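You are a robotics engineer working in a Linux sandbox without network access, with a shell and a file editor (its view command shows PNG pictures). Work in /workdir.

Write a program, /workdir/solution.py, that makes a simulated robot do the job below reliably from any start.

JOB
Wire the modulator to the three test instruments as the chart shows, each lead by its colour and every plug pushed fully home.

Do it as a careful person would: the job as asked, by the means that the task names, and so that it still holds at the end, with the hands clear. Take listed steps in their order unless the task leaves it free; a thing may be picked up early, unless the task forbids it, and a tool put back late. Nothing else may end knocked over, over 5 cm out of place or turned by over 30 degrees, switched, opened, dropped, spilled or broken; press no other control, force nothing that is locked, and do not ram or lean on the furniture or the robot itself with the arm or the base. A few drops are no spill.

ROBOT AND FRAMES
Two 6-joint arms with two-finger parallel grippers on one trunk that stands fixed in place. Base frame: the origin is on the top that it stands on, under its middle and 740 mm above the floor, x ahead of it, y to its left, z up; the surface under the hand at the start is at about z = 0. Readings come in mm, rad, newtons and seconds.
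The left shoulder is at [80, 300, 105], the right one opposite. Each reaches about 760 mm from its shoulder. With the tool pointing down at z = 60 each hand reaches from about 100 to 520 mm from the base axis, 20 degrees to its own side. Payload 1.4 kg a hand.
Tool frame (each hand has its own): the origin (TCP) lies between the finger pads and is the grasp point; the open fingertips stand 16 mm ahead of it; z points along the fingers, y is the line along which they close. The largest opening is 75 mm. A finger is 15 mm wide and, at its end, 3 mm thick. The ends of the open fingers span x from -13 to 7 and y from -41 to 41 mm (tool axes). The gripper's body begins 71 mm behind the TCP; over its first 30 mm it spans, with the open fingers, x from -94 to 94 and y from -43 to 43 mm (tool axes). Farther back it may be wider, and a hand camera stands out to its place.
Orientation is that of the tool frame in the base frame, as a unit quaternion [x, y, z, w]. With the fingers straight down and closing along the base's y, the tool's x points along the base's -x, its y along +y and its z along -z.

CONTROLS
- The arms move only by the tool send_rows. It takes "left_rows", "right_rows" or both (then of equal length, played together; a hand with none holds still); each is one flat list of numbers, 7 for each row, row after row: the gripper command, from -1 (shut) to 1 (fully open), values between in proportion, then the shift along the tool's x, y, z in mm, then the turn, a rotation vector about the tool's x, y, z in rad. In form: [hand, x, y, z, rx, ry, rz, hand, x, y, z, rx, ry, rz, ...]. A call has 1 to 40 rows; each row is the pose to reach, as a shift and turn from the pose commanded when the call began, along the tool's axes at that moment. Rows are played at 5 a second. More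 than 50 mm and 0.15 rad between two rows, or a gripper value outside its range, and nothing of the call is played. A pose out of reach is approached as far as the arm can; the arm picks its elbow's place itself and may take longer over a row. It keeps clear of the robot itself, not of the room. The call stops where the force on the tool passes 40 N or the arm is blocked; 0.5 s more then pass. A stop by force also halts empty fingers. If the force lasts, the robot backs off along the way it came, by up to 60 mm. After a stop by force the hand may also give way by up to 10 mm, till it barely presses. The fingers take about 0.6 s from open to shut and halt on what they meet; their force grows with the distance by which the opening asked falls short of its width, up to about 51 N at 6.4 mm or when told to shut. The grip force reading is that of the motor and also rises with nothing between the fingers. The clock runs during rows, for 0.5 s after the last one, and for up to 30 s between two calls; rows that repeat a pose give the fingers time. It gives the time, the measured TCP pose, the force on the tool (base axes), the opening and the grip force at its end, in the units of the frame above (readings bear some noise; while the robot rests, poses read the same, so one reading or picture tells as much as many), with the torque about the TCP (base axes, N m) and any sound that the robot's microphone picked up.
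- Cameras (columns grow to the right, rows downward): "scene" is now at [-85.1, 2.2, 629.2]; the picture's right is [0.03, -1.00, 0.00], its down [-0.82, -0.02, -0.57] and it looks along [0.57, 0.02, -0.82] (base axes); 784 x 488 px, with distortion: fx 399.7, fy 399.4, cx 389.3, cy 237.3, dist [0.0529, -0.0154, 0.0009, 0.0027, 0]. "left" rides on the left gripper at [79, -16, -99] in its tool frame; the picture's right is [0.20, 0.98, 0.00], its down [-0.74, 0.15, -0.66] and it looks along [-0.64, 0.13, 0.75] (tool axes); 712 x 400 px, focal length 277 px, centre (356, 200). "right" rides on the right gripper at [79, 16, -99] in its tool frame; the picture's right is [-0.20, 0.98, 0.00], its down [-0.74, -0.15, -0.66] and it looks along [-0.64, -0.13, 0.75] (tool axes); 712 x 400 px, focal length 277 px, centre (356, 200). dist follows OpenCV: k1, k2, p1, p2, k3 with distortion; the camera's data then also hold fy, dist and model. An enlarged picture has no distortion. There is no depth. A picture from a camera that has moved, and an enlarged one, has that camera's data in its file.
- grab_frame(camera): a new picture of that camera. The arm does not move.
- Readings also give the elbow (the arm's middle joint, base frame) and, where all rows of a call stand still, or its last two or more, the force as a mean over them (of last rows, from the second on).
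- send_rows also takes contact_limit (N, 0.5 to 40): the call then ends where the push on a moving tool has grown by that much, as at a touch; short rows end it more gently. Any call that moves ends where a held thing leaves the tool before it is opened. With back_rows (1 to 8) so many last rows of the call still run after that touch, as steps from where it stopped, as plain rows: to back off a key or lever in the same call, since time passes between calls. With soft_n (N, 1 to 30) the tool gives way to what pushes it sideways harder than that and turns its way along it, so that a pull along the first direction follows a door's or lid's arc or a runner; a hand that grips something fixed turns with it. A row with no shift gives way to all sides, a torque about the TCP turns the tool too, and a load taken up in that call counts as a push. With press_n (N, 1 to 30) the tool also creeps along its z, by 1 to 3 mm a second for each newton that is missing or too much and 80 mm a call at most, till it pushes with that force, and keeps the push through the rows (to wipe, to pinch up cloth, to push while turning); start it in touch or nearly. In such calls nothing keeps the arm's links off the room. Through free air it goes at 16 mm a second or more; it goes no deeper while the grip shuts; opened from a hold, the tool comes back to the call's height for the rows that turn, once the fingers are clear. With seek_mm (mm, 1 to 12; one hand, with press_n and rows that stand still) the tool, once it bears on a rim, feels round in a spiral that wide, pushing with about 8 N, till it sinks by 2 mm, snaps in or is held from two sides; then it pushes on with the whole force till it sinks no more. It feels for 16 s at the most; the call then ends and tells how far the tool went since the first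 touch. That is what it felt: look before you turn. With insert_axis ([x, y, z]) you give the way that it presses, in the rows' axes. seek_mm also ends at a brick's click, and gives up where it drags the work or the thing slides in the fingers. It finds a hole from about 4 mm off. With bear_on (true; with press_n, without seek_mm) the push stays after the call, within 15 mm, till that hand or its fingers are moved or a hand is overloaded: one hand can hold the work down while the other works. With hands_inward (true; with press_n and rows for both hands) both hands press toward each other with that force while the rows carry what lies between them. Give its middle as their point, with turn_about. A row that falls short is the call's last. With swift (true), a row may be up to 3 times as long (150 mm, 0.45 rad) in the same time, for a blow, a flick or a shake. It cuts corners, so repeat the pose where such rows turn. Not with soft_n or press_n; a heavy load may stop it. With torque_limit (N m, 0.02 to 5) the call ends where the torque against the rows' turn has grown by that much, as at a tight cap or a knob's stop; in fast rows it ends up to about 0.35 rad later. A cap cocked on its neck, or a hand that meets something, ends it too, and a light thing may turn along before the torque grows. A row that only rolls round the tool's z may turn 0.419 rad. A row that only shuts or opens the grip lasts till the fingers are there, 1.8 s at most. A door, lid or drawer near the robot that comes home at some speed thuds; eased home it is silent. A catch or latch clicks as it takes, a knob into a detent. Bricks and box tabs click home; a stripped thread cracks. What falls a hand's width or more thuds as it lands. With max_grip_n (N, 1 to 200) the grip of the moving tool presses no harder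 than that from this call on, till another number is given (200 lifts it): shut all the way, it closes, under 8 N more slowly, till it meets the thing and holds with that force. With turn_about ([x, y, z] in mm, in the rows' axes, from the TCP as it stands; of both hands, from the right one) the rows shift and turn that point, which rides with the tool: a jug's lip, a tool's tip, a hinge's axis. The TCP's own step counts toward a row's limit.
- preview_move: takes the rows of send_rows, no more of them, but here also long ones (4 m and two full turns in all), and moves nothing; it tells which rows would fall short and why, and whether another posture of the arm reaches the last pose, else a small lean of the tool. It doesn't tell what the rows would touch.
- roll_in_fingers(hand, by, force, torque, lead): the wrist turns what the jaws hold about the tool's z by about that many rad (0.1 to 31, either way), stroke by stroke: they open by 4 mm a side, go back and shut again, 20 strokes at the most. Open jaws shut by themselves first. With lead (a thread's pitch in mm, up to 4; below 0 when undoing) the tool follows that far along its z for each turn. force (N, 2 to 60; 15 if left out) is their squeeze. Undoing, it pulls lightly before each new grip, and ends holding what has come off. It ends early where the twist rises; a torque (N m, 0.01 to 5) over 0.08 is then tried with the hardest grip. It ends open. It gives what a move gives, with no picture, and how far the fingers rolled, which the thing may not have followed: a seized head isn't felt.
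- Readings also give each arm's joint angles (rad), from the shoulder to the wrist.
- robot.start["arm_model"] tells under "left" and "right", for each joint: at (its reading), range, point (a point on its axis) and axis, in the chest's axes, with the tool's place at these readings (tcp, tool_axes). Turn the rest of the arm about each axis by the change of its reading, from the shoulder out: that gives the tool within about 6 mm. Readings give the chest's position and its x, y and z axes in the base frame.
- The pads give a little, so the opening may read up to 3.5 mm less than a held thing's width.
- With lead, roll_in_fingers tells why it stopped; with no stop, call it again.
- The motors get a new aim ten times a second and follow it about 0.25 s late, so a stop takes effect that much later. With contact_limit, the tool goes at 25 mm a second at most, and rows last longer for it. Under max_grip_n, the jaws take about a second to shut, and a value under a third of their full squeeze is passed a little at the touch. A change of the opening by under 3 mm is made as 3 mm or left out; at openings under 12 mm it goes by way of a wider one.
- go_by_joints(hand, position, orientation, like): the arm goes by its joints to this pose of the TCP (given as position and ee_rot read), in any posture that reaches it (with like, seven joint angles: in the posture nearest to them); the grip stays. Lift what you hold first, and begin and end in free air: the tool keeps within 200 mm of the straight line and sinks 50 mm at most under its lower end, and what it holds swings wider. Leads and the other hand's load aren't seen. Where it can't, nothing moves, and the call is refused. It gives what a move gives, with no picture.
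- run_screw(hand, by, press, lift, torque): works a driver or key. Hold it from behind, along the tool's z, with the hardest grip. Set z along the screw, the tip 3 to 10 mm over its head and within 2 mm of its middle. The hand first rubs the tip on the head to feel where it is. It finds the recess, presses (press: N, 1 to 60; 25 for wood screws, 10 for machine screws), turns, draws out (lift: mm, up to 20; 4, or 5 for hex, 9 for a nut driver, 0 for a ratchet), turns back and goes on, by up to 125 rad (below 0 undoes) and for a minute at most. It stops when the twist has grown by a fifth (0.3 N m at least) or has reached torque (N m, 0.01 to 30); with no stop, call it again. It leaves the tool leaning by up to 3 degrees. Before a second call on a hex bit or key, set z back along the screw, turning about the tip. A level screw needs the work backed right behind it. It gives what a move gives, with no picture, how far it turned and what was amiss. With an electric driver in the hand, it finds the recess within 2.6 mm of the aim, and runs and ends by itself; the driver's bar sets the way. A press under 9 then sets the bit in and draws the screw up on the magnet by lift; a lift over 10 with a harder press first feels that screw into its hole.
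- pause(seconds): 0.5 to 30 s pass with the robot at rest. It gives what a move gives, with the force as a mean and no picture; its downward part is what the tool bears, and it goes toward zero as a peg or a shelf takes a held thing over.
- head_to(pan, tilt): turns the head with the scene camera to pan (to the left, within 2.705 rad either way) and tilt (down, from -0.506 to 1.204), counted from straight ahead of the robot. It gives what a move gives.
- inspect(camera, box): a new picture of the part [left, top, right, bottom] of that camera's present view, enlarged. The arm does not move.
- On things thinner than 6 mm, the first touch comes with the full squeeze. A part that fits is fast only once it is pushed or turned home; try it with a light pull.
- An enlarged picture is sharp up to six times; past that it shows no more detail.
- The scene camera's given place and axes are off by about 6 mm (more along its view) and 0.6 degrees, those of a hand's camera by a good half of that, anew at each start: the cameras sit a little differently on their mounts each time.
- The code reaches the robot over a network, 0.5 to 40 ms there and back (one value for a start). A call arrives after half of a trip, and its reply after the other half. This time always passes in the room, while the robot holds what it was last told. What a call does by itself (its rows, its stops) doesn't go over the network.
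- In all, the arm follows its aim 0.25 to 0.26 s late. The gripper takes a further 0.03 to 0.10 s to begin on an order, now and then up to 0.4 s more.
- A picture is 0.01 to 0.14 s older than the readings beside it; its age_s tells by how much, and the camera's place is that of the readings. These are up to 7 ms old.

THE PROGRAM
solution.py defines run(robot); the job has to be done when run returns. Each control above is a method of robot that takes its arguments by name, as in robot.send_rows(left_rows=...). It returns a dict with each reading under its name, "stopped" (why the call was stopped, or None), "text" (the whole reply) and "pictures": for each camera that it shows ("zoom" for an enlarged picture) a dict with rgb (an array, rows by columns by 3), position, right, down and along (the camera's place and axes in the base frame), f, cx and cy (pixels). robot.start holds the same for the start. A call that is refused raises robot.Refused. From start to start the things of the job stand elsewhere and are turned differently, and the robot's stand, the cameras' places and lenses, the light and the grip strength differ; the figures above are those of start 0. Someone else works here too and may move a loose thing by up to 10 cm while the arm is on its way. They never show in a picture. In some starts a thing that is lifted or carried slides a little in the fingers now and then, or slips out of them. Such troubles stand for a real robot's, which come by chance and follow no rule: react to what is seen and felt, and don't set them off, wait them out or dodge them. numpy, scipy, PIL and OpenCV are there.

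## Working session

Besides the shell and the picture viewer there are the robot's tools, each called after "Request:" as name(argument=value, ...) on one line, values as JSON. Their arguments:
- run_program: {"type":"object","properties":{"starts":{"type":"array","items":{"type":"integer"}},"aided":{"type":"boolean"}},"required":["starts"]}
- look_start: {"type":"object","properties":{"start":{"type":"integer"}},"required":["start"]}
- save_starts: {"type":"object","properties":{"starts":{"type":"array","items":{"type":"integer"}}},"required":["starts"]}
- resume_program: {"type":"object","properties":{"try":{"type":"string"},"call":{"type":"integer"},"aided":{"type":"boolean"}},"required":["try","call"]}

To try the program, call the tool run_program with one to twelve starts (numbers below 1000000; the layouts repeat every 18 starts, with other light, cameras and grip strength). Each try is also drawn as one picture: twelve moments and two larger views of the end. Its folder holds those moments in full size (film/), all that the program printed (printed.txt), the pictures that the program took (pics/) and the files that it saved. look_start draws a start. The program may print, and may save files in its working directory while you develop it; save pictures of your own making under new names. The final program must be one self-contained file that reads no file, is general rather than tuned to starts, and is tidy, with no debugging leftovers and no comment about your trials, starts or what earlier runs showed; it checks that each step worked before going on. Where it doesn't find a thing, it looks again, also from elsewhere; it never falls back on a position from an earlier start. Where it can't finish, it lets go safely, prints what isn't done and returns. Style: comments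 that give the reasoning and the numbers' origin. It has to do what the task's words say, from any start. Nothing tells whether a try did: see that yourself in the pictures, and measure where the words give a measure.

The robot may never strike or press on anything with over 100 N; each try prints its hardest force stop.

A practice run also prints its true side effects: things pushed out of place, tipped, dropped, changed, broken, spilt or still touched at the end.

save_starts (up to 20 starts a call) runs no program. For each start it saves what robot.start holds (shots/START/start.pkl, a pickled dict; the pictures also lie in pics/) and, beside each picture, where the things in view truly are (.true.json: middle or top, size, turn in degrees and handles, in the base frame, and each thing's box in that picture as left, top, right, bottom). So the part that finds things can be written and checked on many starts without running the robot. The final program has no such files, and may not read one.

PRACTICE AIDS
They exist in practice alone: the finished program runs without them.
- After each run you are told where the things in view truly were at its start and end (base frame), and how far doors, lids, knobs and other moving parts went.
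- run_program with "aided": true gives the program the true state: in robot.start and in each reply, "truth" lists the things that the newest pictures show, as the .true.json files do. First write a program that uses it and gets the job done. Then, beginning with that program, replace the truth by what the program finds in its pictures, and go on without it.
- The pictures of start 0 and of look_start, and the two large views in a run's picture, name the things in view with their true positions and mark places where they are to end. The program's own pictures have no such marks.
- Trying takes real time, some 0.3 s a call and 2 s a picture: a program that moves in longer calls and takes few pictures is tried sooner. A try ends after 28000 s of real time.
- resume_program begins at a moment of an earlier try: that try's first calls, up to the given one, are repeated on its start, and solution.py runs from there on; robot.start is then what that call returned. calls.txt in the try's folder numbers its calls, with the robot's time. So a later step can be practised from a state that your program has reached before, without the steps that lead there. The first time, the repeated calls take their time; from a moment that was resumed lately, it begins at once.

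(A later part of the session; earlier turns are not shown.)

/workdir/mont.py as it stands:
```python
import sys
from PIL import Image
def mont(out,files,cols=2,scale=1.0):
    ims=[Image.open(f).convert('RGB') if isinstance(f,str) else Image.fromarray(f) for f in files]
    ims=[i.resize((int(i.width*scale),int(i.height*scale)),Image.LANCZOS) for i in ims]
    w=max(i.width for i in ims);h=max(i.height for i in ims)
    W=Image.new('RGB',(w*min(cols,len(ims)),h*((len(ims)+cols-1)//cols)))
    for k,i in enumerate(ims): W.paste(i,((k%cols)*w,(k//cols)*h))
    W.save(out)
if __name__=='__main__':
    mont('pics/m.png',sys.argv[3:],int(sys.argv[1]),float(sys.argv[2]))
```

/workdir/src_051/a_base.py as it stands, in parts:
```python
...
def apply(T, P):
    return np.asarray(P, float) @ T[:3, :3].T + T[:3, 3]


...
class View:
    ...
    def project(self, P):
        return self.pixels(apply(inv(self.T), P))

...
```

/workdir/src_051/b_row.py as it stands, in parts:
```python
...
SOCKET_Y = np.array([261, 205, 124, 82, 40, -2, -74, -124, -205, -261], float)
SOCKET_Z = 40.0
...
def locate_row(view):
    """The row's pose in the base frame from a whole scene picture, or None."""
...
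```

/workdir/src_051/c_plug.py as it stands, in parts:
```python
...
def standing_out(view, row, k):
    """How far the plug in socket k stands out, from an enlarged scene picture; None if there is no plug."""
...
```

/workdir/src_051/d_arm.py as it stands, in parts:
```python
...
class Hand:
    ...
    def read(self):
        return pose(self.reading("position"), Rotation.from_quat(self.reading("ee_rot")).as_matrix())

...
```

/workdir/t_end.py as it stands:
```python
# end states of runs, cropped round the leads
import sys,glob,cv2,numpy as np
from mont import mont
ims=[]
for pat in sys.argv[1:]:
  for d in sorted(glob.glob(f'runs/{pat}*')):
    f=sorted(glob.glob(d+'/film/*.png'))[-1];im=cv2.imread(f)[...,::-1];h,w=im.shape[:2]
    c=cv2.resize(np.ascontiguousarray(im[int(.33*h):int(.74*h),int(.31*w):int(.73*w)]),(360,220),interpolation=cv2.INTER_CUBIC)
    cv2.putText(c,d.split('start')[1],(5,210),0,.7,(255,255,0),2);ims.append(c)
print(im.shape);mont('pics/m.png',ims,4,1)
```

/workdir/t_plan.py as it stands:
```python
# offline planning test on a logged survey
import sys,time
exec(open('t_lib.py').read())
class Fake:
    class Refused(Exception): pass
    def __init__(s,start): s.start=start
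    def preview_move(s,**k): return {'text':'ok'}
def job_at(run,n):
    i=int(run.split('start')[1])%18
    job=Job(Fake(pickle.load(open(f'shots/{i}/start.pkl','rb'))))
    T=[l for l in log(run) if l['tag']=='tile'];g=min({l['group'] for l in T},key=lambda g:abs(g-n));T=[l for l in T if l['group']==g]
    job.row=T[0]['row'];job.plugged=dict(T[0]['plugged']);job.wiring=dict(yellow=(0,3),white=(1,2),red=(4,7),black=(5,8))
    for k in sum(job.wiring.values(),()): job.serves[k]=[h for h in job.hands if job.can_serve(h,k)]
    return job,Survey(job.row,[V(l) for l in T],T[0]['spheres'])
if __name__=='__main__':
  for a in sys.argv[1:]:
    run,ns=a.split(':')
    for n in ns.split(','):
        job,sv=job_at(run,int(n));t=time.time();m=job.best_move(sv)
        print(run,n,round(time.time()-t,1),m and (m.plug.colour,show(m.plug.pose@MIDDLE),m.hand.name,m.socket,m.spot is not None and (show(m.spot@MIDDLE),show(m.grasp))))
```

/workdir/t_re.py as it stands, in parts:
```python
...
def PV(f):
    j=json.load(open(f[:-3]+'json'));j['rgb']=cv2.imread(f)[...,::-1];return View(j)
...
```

View /workdir/pics/m.png

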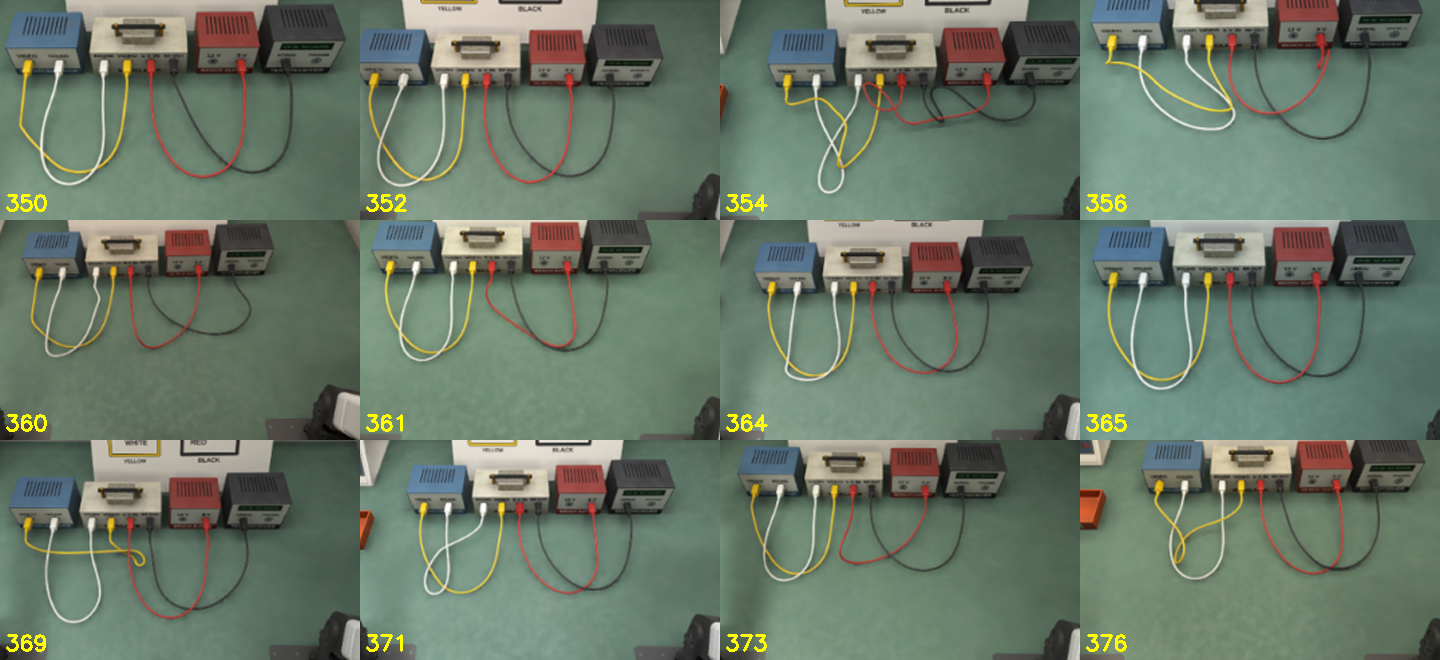

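Request:
run_program(starts=[357,359,362,363,366,367,372,374,378,382,387,394])

```text
start 357: the program ran to its end; ended at 684 s after 616 calls; force stops 0; side effects: none; picture: runs/052_start357/film.png
truly, at the start (base frame, mm): yellow lead middle [262.0, -135.0, 4.0]; yellow plug middle [218.0, 87.0, 7.0], turned -20.0 degrees; yellow plug middle [362.0, -349.0, 7.0], turned -144.0 degrees; white lead middle [152.0, -68.0, 3.0]; white plug middle [182.0, 165.0, 7.0], turned -23.0 degrees; white plug middle [159.0, -303.0, 7.0], turned -163.0 degrees; red lead middle [289.0, -24.0, 4.0]; red plug middle [318.0, 203.0, 7.0], turned -24.0 degrees; red plug middle [290.0, -252.0, 7.0], turned -155.0 degrees; black lead middle [238.0, 19.0, 3.0]; black plug middle [271.0, 247.0, 7.0], turned -11.0 degrees; black plug middle [236.0, -206.0, 7.0], turned -157.0 degrees; reject tray middle [345.0, 415.0, 14.0], turned -90.0 degrees; red thumb nut middle [278.0, 542.0, 110.0], turned -90.0 degrees; spacer sleeve middle [278.0, 542.0, 85.0], turned -90.0 degrees; wiring chart middle [602.0, -47.0, 133.0], turned -90.0 degrees
truly, at the end (base frame, mm): yellow lead middle [271.0, 158.0, 25.0]; yellow plug middle [388.0, 53.0, 40.0], turned -90.0 degrees; yellow plug middle [388.0, 232.0, 40.0], turned -90.0 degrees; white lead middle [264.0, 140.0, 17.0]; white plug middle [388.0, 176.0, 40.0], turned -90.0 degrees; white plug middle [388.0, 95.0, 40.0], turned -90.0 degrees; red lead middle [267.0, -77.0, 18.0]; red plug middle [386.0, 11.0, 40.0], turned -90.0 degrees; red plug middle [386.0, -153.0, 40.0], turned -90.0 degrees; black lead middle [270.0, -135.0, 20.0]; black plug middle [386.0, -31.0, 40.0], turned -90.0 degrees; black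 plug middle [386.0, -234.0, 40.0], turned -90.0 degrees; red thumb nut middle [278.0, 542.0, 110.0], turned -90.0 degrees; spacer sleeve middle [278.0, 542.0, 85.0], turned -90.0 degrees; new capacitor middle [230.0, 450.0, 29.0], turned -90.0 degrees; slotted guard middle [278.0, 600.0, 95.0], turned -90.0 degrees
The black plug: the plug is not where it was seen
The yellow lead is in.
The white lead is in.
The red lead is in.
The black lead is in.

start 359: the program ran to its end; ended at 552 s after 528 calls; force stops 0; side effects: none; picture: runs/052_start359/film.png
truly, at the start (base frame, mm): yellow lead middle [252.0, 41.0, 3.0]; yellow plug middle [247.0, 276.0, 7.0], turned -13.0 degrees; yellow plug middle [301.0, -190.0, 7.0], turned -157.0 degrees; white lead middle [251.0, 32.0, 4.0]; white plug middle [333.0, 252.0, 7.0], turned -25.0 degrees; white plug middle [224.0, -191.0, 7.0], turned -159.0 degrees; red lead middle [371.0, -55.0, 3.0]; red plug middle [387.0, 177.0, 7.0], turned -19.0 degrees; red plug middle [393.0, -287.0, 7.0], turned -159.0 degrees; black lead middle [227.0, -36.0, 3.0]; black plug middle [216.0, 196.0, 7.0], turned -14.0 degrees; black plug middle [280.0, -264.0, 7.0], turned -157.0 degrees; reject tray middle [395.0, 415.0, 14.0], turned -90.0 degrees; capacitor holder middle [280.0, 450.0, 6.0], turned -90.0 degrees; slotted guard middle [328.0, 600.0, 95.0], turned -90.0 degrees; regulator board middle [328.0, 600.0, 79.0], turned -90.0 degrees
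truly, at the end (base frame, mm): yellow lead middle [318.0, 136.0, 18.0]; yellow plug middle [438.0, 232.0, 40.0], turned -90.0 degrees; yellow plug middle [438.0, 53.0, 40.0], turned -90.0 degrees; white lead middle [313.0, 139.0, 19.0]; white plug middle [438.0, 176.0, 40.0], turned -90.0 degrees; white plug middle [438.0, 95.0, 40.0], turned -90.0 degrees; red lead middle [317.0, -72.0, 19.0]; red plug middle [436.0, 11.0, 40.0], turned -90.0 degrees; red plug middle [436.0, -153.0, 40.0], turned -90.0 degrees; black lead middle [321.0, -136.0, 18.0]; black plug middle [436.0, -31.0, 40.0], turned -90.0 degrees; black plug middle [436.0, -234.0, 40.0], turned -90.0 degrees; red thumb nut middle [328.0, 542.0, 110.0], turned -90.0 degrees; spacer sleeve middle [328.0, 542.0, 85.0], turned -90.0 degrees; new capacitor middle [280.0, 450.0, 29.0], turned -90.0 degrees; slotted guard middle [328.0, 600.0, 95.0], turned -90.0 degrees
The yellow lead is in.
The white lead is in.
The red lead is in.
The black lead is in.

start 362: the program ran to its end; ended at 826 s after 706 calls; force stops 2, the hardest at 42 N; side effects: none; picture: runs/052_start362/film.png
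truly, at the start (base frame, mm): yellow lead middle [255.0, -18.0, 4.0]; yellow plug middle [275.0, 216.0, 7.0], turned -17.0 degrees; yellow plug middle [276.0, -251.0, 7.0], turned -160.0 degrees; white lead middle [141.0, -33.0, 3.0]; white plug middle [173.0, 200.0, 7.0], turned -23.0 degrees; white plug middle [148.0, -268.0, 7.0], turned -163.0 degrees; red lead middle [309.0, -96.0, 3.0]; red plug middle [305.0, 137.0, 7.0], turned -14.0 degrees; red plug middle [350.0, -325.0, 7.0], turned -155.0 degrees; black lead middle [253.0, 13.0, 3.0]; black plug middle [220.0, 239.0, 7.0], turned -15.0 degrees; black plug middle [334.0, -206.0, 7.0], turned -148.0 degrees; reject tray middle [345.0, 415.0, 14.0], turned -90.0 degrees; spacer sleeve middle [278.0, 542.0, 85.0], turned -90.0 degrees; slotted guard middle [278.0, 600.0, 95.0], turned -90.0 degrees; charger middle [310.0, 600.0, 56.0], turned -90.0 degrees
truly, at the end (base frame, mm): yellow lead middle [269.0, 154.0, 24.0]; yellow plug middle [388.0, 53.0, 40.0], turned -90.0 degrees; yellow plug middle [388.0, 232.0, 40.0], turned -90.0 degrees; white lead middle [270.0, 118.0, 21.0]; white plug middle [388.0, 95.0, 40.0], turned -90.0 degrees; white plug middle [388.0, 176.0, 40.0], turned -90.0 degrees; red lead middle [267.0, -76.0, 18.0]; red plug middle [386.0, 11.0, 40.0], turned -90.0 degrees; red plug middle [386.0, -153.0, 40.0], turned -90.0 degrees; black lead middle [271.0, -136.0, 18.0]; black plug middle [386.0, -31.0, 40.0], turned -90.0 degrees; black plug middle [386.0, -234.0, 40.0], turned -90.0 degrees; red thumb nut middle [278.0, 542.0, 110.0], turned -90.0 degrees; spacer sleeve middle [278.0, 542.0, 85.0], turned -90.0 degrees; new capacitor middle [230.0, 450.0, 29.0], turned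 -90.0 degrees; slotted guard middle [278.0, 600.0, 95.0], turned -90.0 degrees
The white cord: it has slipped
The red plug: the plug does not go in
The yellow lead is in.
The white lead is in.
The red lead is in.
The black lead is in.

start 363: the program ran to its end; ended at 640 s after 568 calls; force stops 0; side effects: none; picture: runs/052_start363/film.png
truly, at the start (base frame, mm): yellow lead middle [386.0, -128.0, 3.0]; yellow plug middle [406.0, 106.0, 7.0], turned -20.0 degrees; yellow plug middle [404.0, -363.0, 7.0], turned -160.0 degrees; white lead middle [348.0, 10.0, 4.0]; white plug middle [325.0, 244.0, 7.0], turned -6.0 degrees; white plug middle [405.0, -219.0, 7.0], turned -152.0 degrees; red lead middle [364.0, -53.0, 4.0]; red plug middle [372.0, 178.0, 7.0], turned -11.0 degrees; red plug middle [394.0, -271.0, 9.0], turned -138.0 degrees; black lead middle [234.0, -63.0, 3.0]; black plug middle [244.0, 169.0, 7.0], turned -18.0 degrees; black plug middle [261.0, -294.0, 7.0], turned -158.0 degrees; reject tray middle [395.0, 365.0, 14.0], turned -90.0 degrees; new capacitor middle [280.0, 400.0, 29.0], turned -90.0 degrees; capacitor holder middle [280.0, 400.0, 6.0], turned -90.0 degrees; spacer sleeve middle [328.0, 492.0, 85.0], turned -90.0 degrees
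truly, at the end (base frame, mm): yellow lead middle [326.0, 85.0, 18.0]; yellow plug middle [438.0, 3.0, 40.0], turned -90.0 degrees; yellow plug middle [438.0, 182.0, 40.0], turned -90.0 degrees; white lead middle [317.0, 89.0, 19.0]; white plug middle [438.0, 126.0, 40.0], turned -117.0 degrees; white plug middle [438.0, 45.0, 40.0], turned -90.0 degrees; red lead middle [318.0, -120.0, 19.0]; red plug middle [436.0, -39.0, 40.0], turned -90.0 degrees; red plug middle [436.0, -203.0, 40.0], turned -90.0 degrees; black lead middle [320.0, -183.0, 19.0]; black plug middle [436.0, -81.0, 40.0], turned -90.0 degrees; black plug middle [436.0, -284.0, 40.0], turned -90.0 degrees; red thumb nut middle [328.0, 492.0, 110.0], turned -90.0 degrees; spacer sleeve middle [328.0, 492.0, 85.0], turned -90.0 degrees; slotted guard middle [328.0, 550.0, 95.0], turned -90.0 degrees; new capacitor middle [280.0, 400.0, 29.0], turned -90.0 degrees
The yellow lead is in.
The white lead is in.
The red lead is in.
The black lead is in.

start 366: the program ran to its end; ended at 531 s after 477 calls; force stops 0; side effects: none; picture: runs/052_start366/film.png
truly, at the start (base frame, mm): yellow lead middle [308.0, 100.0, 3.0]; yellow plug middle [316.0, 334.0, 7.0], turned -19.0 degrees; yellow plug middle [336.0, -135.0, 7.0], turned -164.0 degrees; white lead middle [147.0, 107.0, 3.0]; white plug middle [213.0, 333.0, 7.0], turned -31.0 degrees; white plug middle [119.0, -126.0, 7.0], turned -172.0 degrees; red lead middle [287.0, -2.0, 3.0]; red plug middle [281.0, 225.0, 7.0], turned -26.0 degrees; red plug middle [356.0, -225.0, 7.0], turned -152.0 degrees; black lead middle [225.0, -50.0, 3.0]; black plug middle [207.0, 182.0, 7.0], turned -11.0 degrees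; black plug middle [279.0, -276.0, 7.0], turned -151.0 degrees; reject tray middle [345.0, 465.0, 14.0], turned -90.0 degrees; new capacitor middle [230.0, 500.0, 29.0], turned -90.0 degrees; capacitor holder middle [230.0, 500.0, 6.0], turned -90.0 degrees; red thumb nut middle [278.0, 592.0, 110.0], turned -90.0 degrees
truly, at the end (base frame, mm): yellow lead middle [268.0, 183.0, 17.0]; yellow plug middle [388.0, 282.0, 40.0], turned -90.0 degrees; yellow plug middle [388.0, 103.0, 40.0], turned -90.0 degrees; white lead middle [263.0, 190.0, 19.0]; white plug middle [388.0, 226.0, 40.0], turned -90.0 degrees; white plug middle [388.0, 145.0, 40.0], turned -90.0 degrees; red lead middle [274.0, -47.0, 20.0]; red plug middle [386.0, 61.0, 40.0], turned -90.0 degrees; red plug middle [386.0, -103.0, 40.0], turned -90.0 degrees; black lead middle [270.0, -84.0, 19.0]; black plug middle [386.0, 19.0, 40.0], turned -90.0 degrees; black plug middle [386.0, -184.0, 40.0], turned -90.0 degrees; red thumb nut middle [278.0, 592.0, 110.0], turned -90.0 degrees; spacer sleeve middle [278.0, 592.0, 85.0], turned -90.0 degrees; new capacitor middle [230.0, 500.0, 29.0], turned -90.0 degrees; reject tray middle [345.0, 465.0, 14.0], turned -90.0 degrees
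The yellow lead is in.
The white lead is in.
The red lead is in.
The black lead is in.

start 367: the program ran to its end; ended at 706 s after 702 calls; force stops 0; side effects: none; picture: runs/052_start367/film.png
truly, at the start (base frame, mm): yellow lead middle [303.0, -104.0, 3.0]; yellow plug middle [343.0, 128.0, 7.0], turned -25.0 degrees; yellow plug middle [301.0, -339.0, 7.0], turned -165.0 degrees; white lead middle [160.0, -91.0, 4.0]; white plug middle [160.0, 143.0, 7.0], turned -18.0 degrees; white plug middle [195.0, -322.0, 7.0], turned -154.0 degrees; red lead middle [315.0, 74.0, 3.0]; red plug middle [360.0, 302.0, 7.0], turned -26.0 degrees; red plug middle [307.0, -159.0, 7.0], turned -166.0 degrees; black lead middle [168.0, 59.0, 3.0]; black plug middle [231.0, 280.0, 7.0], turned -29.0 degrees; black plug middle [136.0, -161.0, 7.0], turned -158.0 degrees; reject tray middle [345.0, 415.0, 14.0], turned -90.0 degrees; red thumb nut middle [278.0, 542.0, 110.0], turned -90.0 degrees; spacer sleeve middle [278.0, 542.0, 85.0], turned -90.0 degrees; charger middle [310.0, 600.0, 56.0], turned -90.0 degrees
truly, at the end (base frame, mm): yellow lead middle [269.0, 133.0, 19.0]; yellow plug middle [388.0, 53.0, 40.0], turned -90.0 degrees; yellow plug middle [388.0, 232.0, 40.0], turned -90.0 degrees; white lead middle [272.0, 121.0, 18.0]; white plug middle [388.0, 176.0, 40.0], turned -90.0 degrees; white plug middle [388.0, 95.0, 40.0], turned -90.0 degrees; red lead middle [275.0, -96.0, 19.0]; red plug middle [386.0, 11.0, 40.0], turned -90.0 degrees; red plug middle [386.0, -153.0, 40.0], turned -90.0 degrees; black lead middle [272.0, -129.0, 20.0]; black plug middle [386.0, -31.0, 40.0], turned -115.0 degrees; black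 plug middle [386.0, -234.0, 40.0], turned -63.0 degrees; red thumb nut middle [278.0, 542.0, 110.0], turned -90.0 degrees; spacer sleeve middle [278.0, 542.0, 85.0], turned -90.0 degrees; new capacitor middle [230.0, 450.0, 29.0], turned -90.0 degrees; slotted guard middle [278.0, 600.0, 95.0], turned -90.0 degrees
The yellow lead is in.
The white lead is in.
The red lead is in.
The black lead is in.

start 372: the program ran to its end; ended at 667 s after 615 calls; force stops 0; side effects: none; picture: runs/052_start372/film.png
truly, at the start (base frame, mm): yellow lead middle [263.0, -165.0, 3.0]; yellow plug middle [301.0, 67.0, 7.0], turned -25.0 degrees; yellow plug middle [262.0, -400.0, 7.0], turned -165.0 degrees; white lead middle [142.0, -189.0, 3.0]; white plug middle [112.0, 44.0, 7.0], turned -8.0 degrees; red lead middle [208.0, -2.0, 3.0]; red plug middle [178.0, 229.0, 7.0], turned -7.0 degrees; red plug middle [285.0, -221.0, 7.0], turned -142.0 degrees; black lead middle [133.0, -36.0, 3.0]; black plug middle [126.0, 196.0, 7.0], turned -14.0 degrees; black plug middle [177.0, -264.0, 7.0], turned -154.0 degrees; reject tray middle [295.0, 365.0, 14.0], turned -90.0 degrees; wiring chart middle [545.0, -94.0, 133.0], turned -90.0 degrees; red thumb nut middle [228.0, 492.0, 110.0], turned -90.0 degrees; spacer sleeve middle [228.0, 492.0, 85.0], turned -90.0 degrees; charger leaflet middle [534.0, 550.0, 133.0], turned -90.0 degrees
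truly, at the end (base frame, mm): yellow lead middle [220.0, 99.0, 26.0]; yellow plug middle [338.0, 3.0, 40.0], turned -90.0 degrees; yellow plug middle [338.0, 182.0, 40.0], turned -90.0 degrees; white lead middle [215.0, 77.0, 29.0]; white plug middle [338.0, 45.0, 40.0], turned -90.0 degrees; white plug middle [338.0, 126.0, 40.0], turned -90.0 degrees; red lead middle [216.0, -123.0, 19.0]; red plug middle [336.0, -39.0, 40.0], turned -90.0 degrees; red plug middle [336.0, -203.0, 40.0], turned -90.0 degrees; black lead middle [221.0, -185.0, 19.0]; black plug middle [336.0, -81.0, 40.0], turned -90.0 degrees; black plug middle [336.0, -284.0, 40.0], turned -90.0 degrees; red thumb nut middle [228.0, 492.0, 110.0], turned -90.0 degrees; spacer sleeve middle [228.0, 492.0, 85.0], turned -90.0 degrees; slotted guard middle [228.0, 550.0, 95.0], turned -90.0 degrees; regulator board middle [228.0, 550.0, 79.0], turned -90.0 degrees
The yellow lead is in.
The white lead is in.
The red lead is in.
The black lead is in.

start 374: the program ran to its end; ended at 671 s after 606 calls; force stops 0; side effects: none; picture: runs/052_start374/film.png
truly, at the start (base frame, mm): yellow lead middle [380.0, -104.0, 4.0]; yellow plug middle [432.0, 125.0, 7.0], turned -28.0 degrees; yellow plug middle [382.0, -337.0, 7.0], turned -164.0 degrees; white lead middle [345.0, 29.0, 3.0]; white plug middle [353.0, 264.0, 7.0], turned -17.0 degrees; white plug middle [376.0, -204.0, 7.0], turned -157.0 degrees; red lead middle [394.0, -41.0, 3.0]; red plug middle [407.0, 191.0, 7.0], turned -20.0 degrees; red plug middle [417.0, -273.0, 7.0], turned -159.0 degrees; black lead middle [216.0, 67.0, 3.0]; black plug middle [211.0, 300.0, 7.0], turned -14.0 degrees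; black plug middle [257.0, -161.0, 7.0], turned -155.0 degrees; reject tray middle [395.0, 415.0, 14.0], turned -90.0 degrees; capacitor holder middle [280.0, 450.0, 6.0], turned -90.0 degrees; slotted guard middle [328.0, 600.0, 95.0], turned -90.0 degrees; regulator board middle [328.0, 600.0, 79.0], turned -90.0 degrees
truly, at the end (base frame, mm): yellow lead middle [318.0, 134.0, 22.0]; yellow plug middle [438.0, 53.0, 40.0], turned -90.0 degrees; yellow plug middle [438.0, 232.0, 40.0], turned -90.0 degrees; white lead middle [315.0, 143.0, 18.0]; white plug middle [438.0, 176.0, 40.0], turned -90.0 degrees; white plug middle [438.0, 95.0, 40.0], turned -90.0 degrees; red lead middle [317.0, -73.0, 18.0]; red plug middle [436.0, 11.0, 40.0], turned -90.0 degrees; red plug middle [436.0, -153.0, 40.0], turned -90.0 degrees; black lead middle [321.0, -140.0, 23.0]; black plug middle [436.0, -234.0, 40.0], turned -90.0 degrees; black plug middle [436.0, -31.0, 40.0], turned -91.0 degrees; spacer sleeve middle [328.0, 542.0, 85.0], turned -90.0 degrees; new capacitor middle [280.0, 450.0, 29.0], turned -90.0 degrees; slotted guard middle [328.0, 600.0, 95.0], turned -90.0 degrees; capacitor holder middle [280.0, 450.0, 6.0], turned -90.0 degrees
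The yellow lead is in.
The white lead is in.
The red lead is in.
The black lead is in.

start 378: the program ran to its end; ended at 584 s after 511 calls; force stops 0; side effects: none; picture: runs/052_start378/film.png
truly, at the start (base frame, mm): yellow lead middle [322.0, -64.0, 3.0]; yellow plug middle [400.0, 158.0, 7.0], turned -34.0 degrees; yellow plug middle [280.0, -293.0, 7.0], turned -172.0 degrees; white lead middle [178.0, 93.0, 3.0]; white plug middle [249.0, 317.0, 7.0], turned -33.0 degrees; white plug middle [145.0, -140.0, 7.0], turned -173.0 degrees; red lead middle [326.0, 89.0, 3.0]; red plug middle [360.0, 318.0, 7.0], turned -22.0 degrees; red plug middle [361.0, -131.0, 7.0], turned -143.0 degrees; black lead middle [290.0, -24.0, 4.0]; black plug middle [280.0, 208.0, 7.0], turned -14.0 degrees; black plug middle [332.0, -255.0, 7.0], turned -159.0 degrees; reject tray middle [395.0, 465.0, 14.0], turned -90.0 degrees; capacitor holder middle [280.0, 500.0, 6.0], turned -90.0 degrees; red thumb nut middle [328.0, 592.0, 110.0], turned -90.0 degrees; spacer sleeve middle [328.0, 592.0, 85.0], turned -90.0 degrees
truly, at the end (base frame, mm): yellow lead middle [318.0, 186.0, 18.0]; yellow plug middle [438.0, 282.0, 40.0], turned -90.0 degrees; yellow plug middle [438.0, 103.0, 40.0], turned -91.0 degrees; white lead middle [313.0, 190.0, 20.0]; white plug middle [438.0, 226.0, 40.0], turned -91.0 degrees; white plug middle [438.0, 145.0, 40.0], turned -90.0 degrees; red lead middle [320.0, -3.0, 26.0]; red plug middle [436.0, -103.0, 40.0], turned -90.0 degrees; red plug middle [436.0, 61.0, 40.0], turned -91.0 degrees; black lead middle [321.0, -84.0, 16.0]; black plug middle [436.0, 19.0, 40.0], turned -90.0 degrees; black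 plug middle [436.0, -184.0, 40.0], turned -90.0 degrees; red thumb nut middle [328.0, 592.0, 110.0], turned -90.0 degrees; new capacitor middle [280.0, 500.0, 29.0], turned -90.0 degrees; spacer sleeve middle [328.0, 592.0, 85.0], turned -90.0 degrees; capacitor holder middle [280.0, 500.0, 6.0], turned -90.0 degrees
The yellow lead is in.
The white lead is in.
The red lead is in.
The black lead is in.

start 382: the program ran to its end; ended at 641 s after 580 calls; force stops 0; side effects: none; picture: runs/052_start382/film.png
truly, at the start (base frame, mm): yellow lead middle [341.0, 17.0, 3.0]; yellow plug middle [362.0, 251.0, 7.0], turned -21.0 degrees; yellow plug middle [355.0, -217.0, 7.0], turned -161.0 degrees; white lead middle [131.0, 73.0, 3.0]; white plug middle [182.0, 303.0, 7.0], turned -28.0 degrees; white plug middle [118.0, -161.0, 7.0], turned -168.0 degrees; red lead middle [336.0, -119.0, 5.0]; red plug middle [383.0, 109.0, 8.0], turned -107.0 degrees; red plug middle [346.0, -351.0, 7.0], turned -127.0 degrees; black lead middle [238.0, 11.0, 3.0]; black plug middle [286.0, 238.0, 7.0], turned -27.0 degrees; black plug middle [225.0, -222.0, 7.0], turned -168.0 degrees; reject tray middle [345.0, 415.0, 14.0], turned -90.0 degrees; red thumb nut middle [278.0, 542.0, 110.0], turned -90.0 degrees; spacer sleeve middle [278.0, 542.0, 85.0], turned -90.0 degrees; slotted guard middle [278.0, 600.0, 95.0], turned -90.0 degrees
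truly, at the end (base frame, mm): yellow lead middle [269.0, 131.0, 17.0]; yellow plug middle [388.0, 232.0, 40.0], turned -90.0 degrees; yellow plug middle [388.0, 53.0, 40.0], turned -90.0 degrees; white lead middle [270.0, 108.0, 20.0]; white plug middle [388.0, 176.0, 40.0], turned -91.0 degrees; white plug middle [388.0, 95.0, 40.0], turned -90.0 degrees; red lead middle [274.0, -93.0, 19.0]; red plug middle [386.0, 11.0, 40.0], turned -90.0 degrees; red plug middle [386.0, -153.0, 40.0], turned -87.0 degrees; black lead middle [270.0, -132.0, 19.0]; black plug middle [386.0, -31.0, 40.0], turned -90.0 degrees; black plug middle [386.0, -234.0, 40.0], turned -90.0 degrees; red thumb nut middle [278.0, 542.0, 110.0], turned -90.0 degrees; spacer sleeve middle [278.0, 542.0, 85.0], turned -90.0 degrees; new capacitor middle [230.0, 450.0, 29.0], turned -90.0 degrees; slotted guard middle [278.0, 600.0, 95.0], turned -90.0 degrees
The yellow lead is in.
The white lead is in.
The red lead is in.
The black lead is in.

start 387: the program ran to its end; ended at 834 s after 815 calls; force stops 1, the hardest at 41 N; side effects: none; picture: runs/052_start387/film.png
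truly, at the start (base frame, mm): yellow lead middle [261.0, -61.0, 3.0]; yellow plug middle [304.0, 167.0, 7.0], turned -32.0 degrees; yellow plug middle [281.0, -295.0, 7.0], turned -160.0 degrees; white lead middle [99.0, 85.0, 4.0]; white plug middle [154.0, 313.0, 7.0], turned -26.0 degrees; white plug middle [95.0, -146.0, 7.0], turned -158.0 degrees; red lead middle [254.0, 65.0, 4.0]; red plug middle [294.0, 293.0, 7.0], turned -22.0 degrees; red plug middle [242.0, -162.0, 7.0], turned -159.0 degrees; black lead middle [117.0, -3.0, 3.0]; black plug middle [-19.0, 138.0, 10.0], turned -77.0 degrees; black plug middle [174.0, -225.0, 8.0], turned -72.0 degrees; reject tray middle [295.0, 465.0, 14.0], turned -90.0 degrees; wiring chart middle [550.0, -52.0, 133.0], turned -89.0 degrees; new capacitor middle [180.0, 500.0, 29.0], turned -90.0 degrees; capacitor holder middle [180.0, 500.0, 6.0], turned -90.0 degrees
truly, at the end (base frame, mm): yellow lead middle [218.0, 192.0, 16.0]; yellow plug middle [338.0, 282.0, 40.0], turned -90.0 degrees; yellow plug middle [338.0, 103.0, 40.0], turned -90.0 degrees; white lead middle [214.0, 190.0, 19.0]; white plug middle [338.0, 226.0, 40.0], turned -90.0 degrees; white plug middle [338.0, 145.0, 40.0], turned -90.0 degrees; red lead middle [218.0, -21.0, 17.0]; red plug middle [336.0, 61.0, 40.0], turned -90.0 degrees; red plug middle [336.0, -103.0, 40.0], turned -90.0 degrees; black lead middle [261.0, -53.0, 22.0]; black plug middle [336.0, 19.0, 40.0], turned 90.0 degrees; black plug middle [335.0, -184.0, 41.0], turned -90.0 degrees; red thumb nut middle [228.0, 592.0, 110.0], turned -90.0 degrees; spacer sleeve middle [228.0, 592.0, 85.0], turned -90.0 degrees; reject tray middle [295.0, 465.0, 14.0],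 turned -90.0 degrees; new capacitor middle [180.0, 500.0, 29.0], turned -90.0 degrees
The yellow lead is in.
The white lead is in.
The red lead is in.
The black lead is in.

start 394: the program ran to its end; ended at 791 s after 730 calls; force stops 1, the hardest at 41 N; side effects: none; picture: runs/052_start394/film.png
truly, at the start (base frame, mm): yellow lead middle [271.0, 6.0, 4.0]; yellow plug middle [238.0, 236.0, 8.0], turned -100.0 degrees; yellow plug middle [265.0, -220.0, 8.0], turned -111.0 degrees; white lead middle [235.0, 1.0, 4.0]; white plug middle [310.0, 223.0, 7.0], turned -32.0 degrees; white plug middle [189.0, -229.0, 7.0], turned -176.0 degrees; red lead middle [330.0, -138.0, 3.0]; red plug middle [388.0, 87.0, 7.0], turned -30.0 degrees; red plug middle [308.0, -370.0, 7.0], turned -171.0 degrees; black lead middle [236.0, -77.0, 3.0]; black plug middle [249.0, 145.0, 7.0], turned -35.0 degrees; black plug middle [261.0, -306.0, 7.0], turned -159.0 degrees; reject tray middle [395.0, 365.0, 14.0], turned -90.0 degrees; new capacitor middle [280.0, 400.0, 29.0], turned -90.0 degrees; capacitor holder middle [280.0, 400.0, 6.0], turned -90.0 degrees; slotted guard middle [328.0, 550.0, 95.0], turned -90.0 degrees
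truly, at the end (base frame, mm): yellow lead middle [366.0, 91.0, 27.0]; yellow plug middle [438.0, 3.0, 40.0], turned 104.0 degrees; yellow plug middle [438.0, 182.0, 40.0], turned 91.0 degrees; white lead middle [317.0, 70.0, 16.0]; white plug middle [438.0, 126.0, 40.0], turned -90.0 degrees; white plug middle [438.0, 45.0, 40.0], turned -90.0 degrees; red lead middle [317.0, -129.0, 20.0]; red plug middle [436.0, -39.0, 40.0], turned -90.0 degrees; red plug middle [436.0, -203.0, 40.0], turned -90.0 degrees; black lead middle [325.0, -183.0, 17.0]; black plug middle [436.0, -81.0, 40.0], turned -90.0 degrees; black plug middle [436.0, -284.0, 40.0], turned -90.0 degrees; red thumb nut middle [328.0, 492.0, 110.0], turned -90.0 degrees; spacer sleeve middle [328.0, 492.0, 85.0], turned -90.0 degrees; slotted guard middle [328.0, 550.0, 95.0], turned -90.0 degrees; new capacitor middle [280.0, 400.0, 29.0], turned -90.0 degrees
The yellow lead is in.
The white lead is in.
The red lead is in.
The black lead is in.
```

```bash
cd /workdir && python3 t_end.py 052 && cp pics/m.png pics/end052.png && ls runs/052_start387 && ls runs/052_start387/pics | sort -n | tail -18 | tr '\n' ' ' && cat t_re.py | head -20 && cat > t_387.py <<'E'
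import sys
exec(open('t_re.py').read())
from mont import mont
ims=[]
for run in sys.argv[1:]:
    fs=sorted(glob.glob(f'runs/{run}/pics/*.png'),key=lambda f:int(f.split('/')[-1].split('_')[0]))
    row=locate_row(PV([f for f in fs if 'scene' in f][1]));out=[]
    for f in fs[-8:]:
        v=PV(f)
        k=int(np.argmin([np.linalg.norm(v.project(apply(row,(-10,y,SOCKET_Z)))-v.size/2) for y in SOCKET_Y]))
        o=standing_out(v,row,k);out.append((k,None if o is None else round(float(o),1)))
        if k in (5,8): ims.append(v.rgb.astype(np.uint8))
    print(run,sorted(out))
mont('pics/m.png',ims,2,.8)
E
python3 t_387.py 052_start387 051_start369
```

```text
(400, 640, 3)
calls.txt
film
film.png
pics
printed.txt
solution.py
840_right.json 840_right.png 851_zoom.json 851_zoom.png 852_zoom.json 852_zoom.png 853_zoom.json 853_zoom.png 854_zoom.json 854_zoom.png 855_zoom.json 855_zoom.png 856_zoom.json 856_zoom.png 857_zoom.json 857_zoom.png 859_zoom.json 859_zoom.png # offline replay of the surveys of final-build runs (pictures) and dev runs (log)
import sys,time,json,glob,os
exec(open('t_plan.py').read().split("if __name__")[0])
def PV(f):
    j=json.load(open(f[:-3]+'json'));j['rgb']=cv2.imread(f)[...,::-1];return View(j)
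def parked(run):
    i=int(run.split('start')[1])%18
    job=Job(Fake(pickle.load(open(f'shots/{i}/start.pkl','rb'))))
    for h in job.hands:
        T=flat_pose(290,h.side*360,370,h.side*0.28)@pose(R=leaning(1.1));q=h.chain.solve(T)
        job.readings.update({h.name+'_position':T[:3,3],h.name+'_ee_rot':Rotation.from_matrix(T[:3,:3]).as_quat(),h.name+'_joint angles':np.insert(q,2,0)});h.command=T;h.opening=26
    job.wiring=dict(yellow=(0,3),white=(1,2),red=(4,7),black=(5,8));return job
def states(run):
    """(n, job, survey) for each survey from the head"""
    job=parked(run);col={k:c for c,s in job.wiring.items() for k in s}
    def ready(row):
        job.row=row
        if not job.serves:
            for k in col: job.serves[k]=[h for h in job.hands if job.can_serve(h,k)]
    if os.path.exists(f'runs/{run}/log.pkl'):
052_start387 [(0, 0.1), (1, -0.0), (2, -0.3), (3, -0.1), (4, -0.1), (5, -0.3), (7, -0.4), (8, 0.1)]
051_start369 [(0, -0.2), (1, 0.1), (2, 0.1), (3, 0.1), (4, -0.2), (5, -0.2), (7, -0.3), (8, -0.0)]
```

View /workdir/pics/end052.png

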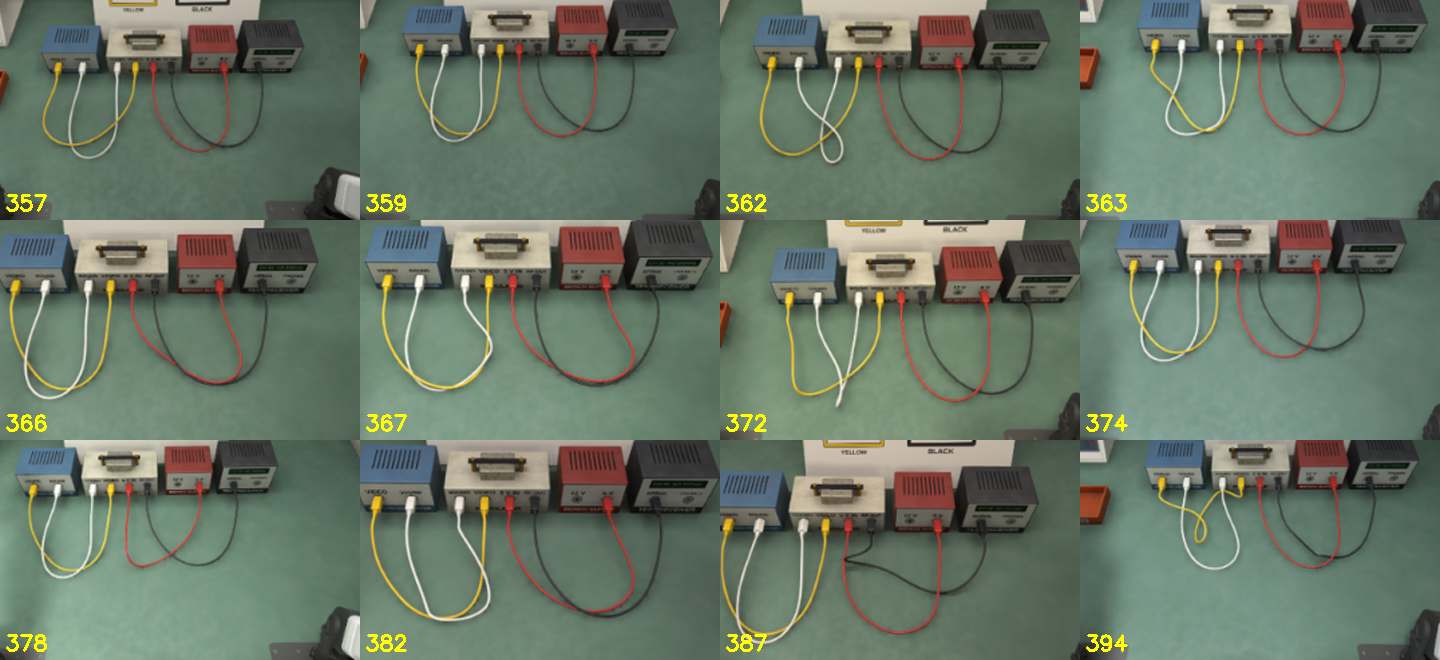

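View /workdir/pics/m.png

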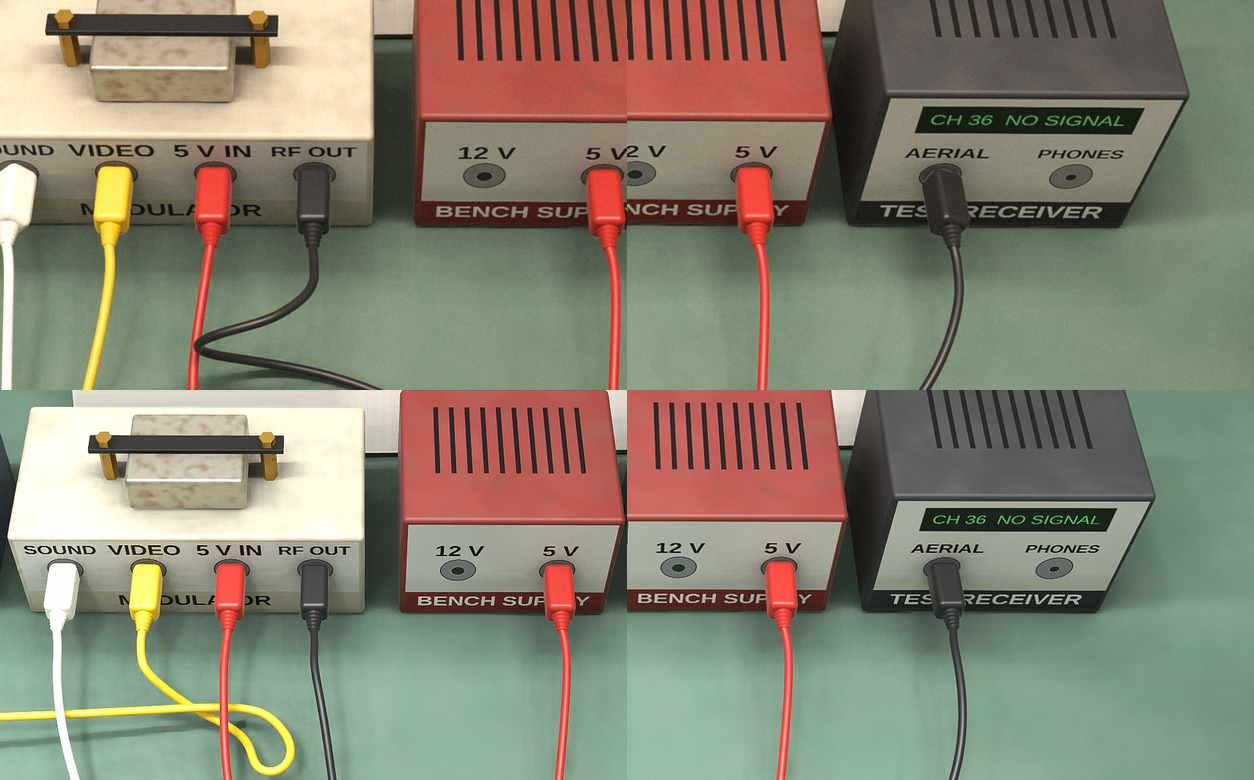

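```bash
cd /workdir && cmp solution.py runs/052_start394/solution.py && cmp solution.py runs/051_start350/solution.py && echo same && grep -nE "open\(|pickle|truth|imwrite|savez|np\.load|TODO|debug" solution.py; grep -niE "#.*\b(trial|starts?|runs?|earlier|tried|practice)\b" solution.py; grep -n "^import\|^from" solution.py; cat runs/05[12]_start*/printed.txt | grep -v "lead is in" | cut -c1-110 | sort | uniq -c
```

```text
same
411:    # The pin is round, so the body may be rolled. Every place is tried, since the fronts have edges close by.
1390:            # Another cord that runs right through the fingers' place takes up 0.15 of it.
1553:        # Each search: the picture's radius (mm), the shifts (px) and turns (rad) tried, and the share of the outline needed.
12:from collections import namedtuple
13:from itertools import islice, product
15:import cv2
16:import numpy as np
17:from scipy.ndimage import gaussian_filter1d, map_coordinates, median_filter
18:from scipy.spatial.transform import Rotation
      1 In doubt: the plug in socket 6 seems to stand out by 1.0 mm.
      1 In doubt: the plug in socket 9 seems to stand out by 1.5 mm.
      1 The black plug: the fingers did not close on it alone
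      1 The black plug: the plug is not where it was seen
      1 The black plug: the plug sits badly in the fingers
      1 The red cord: it has slipped
      1 The red cord: the fingers did not close on it alone
      1 The red plug: stopped in row 6 (right hand): the held thing left the tool; the commanded pose is now the measu
      1 The red plug: the plug does not go in
      1 The white cord: it has slipped
      3 The white plug: out of reach
      1 The white plug: there is no room for the fingers
      1 The yellow cord: stopped in row 11 (left hand): the force on the tool changed by as much as was asked; the com
      2 The yellow plug: the fingers did not close on it alone
```

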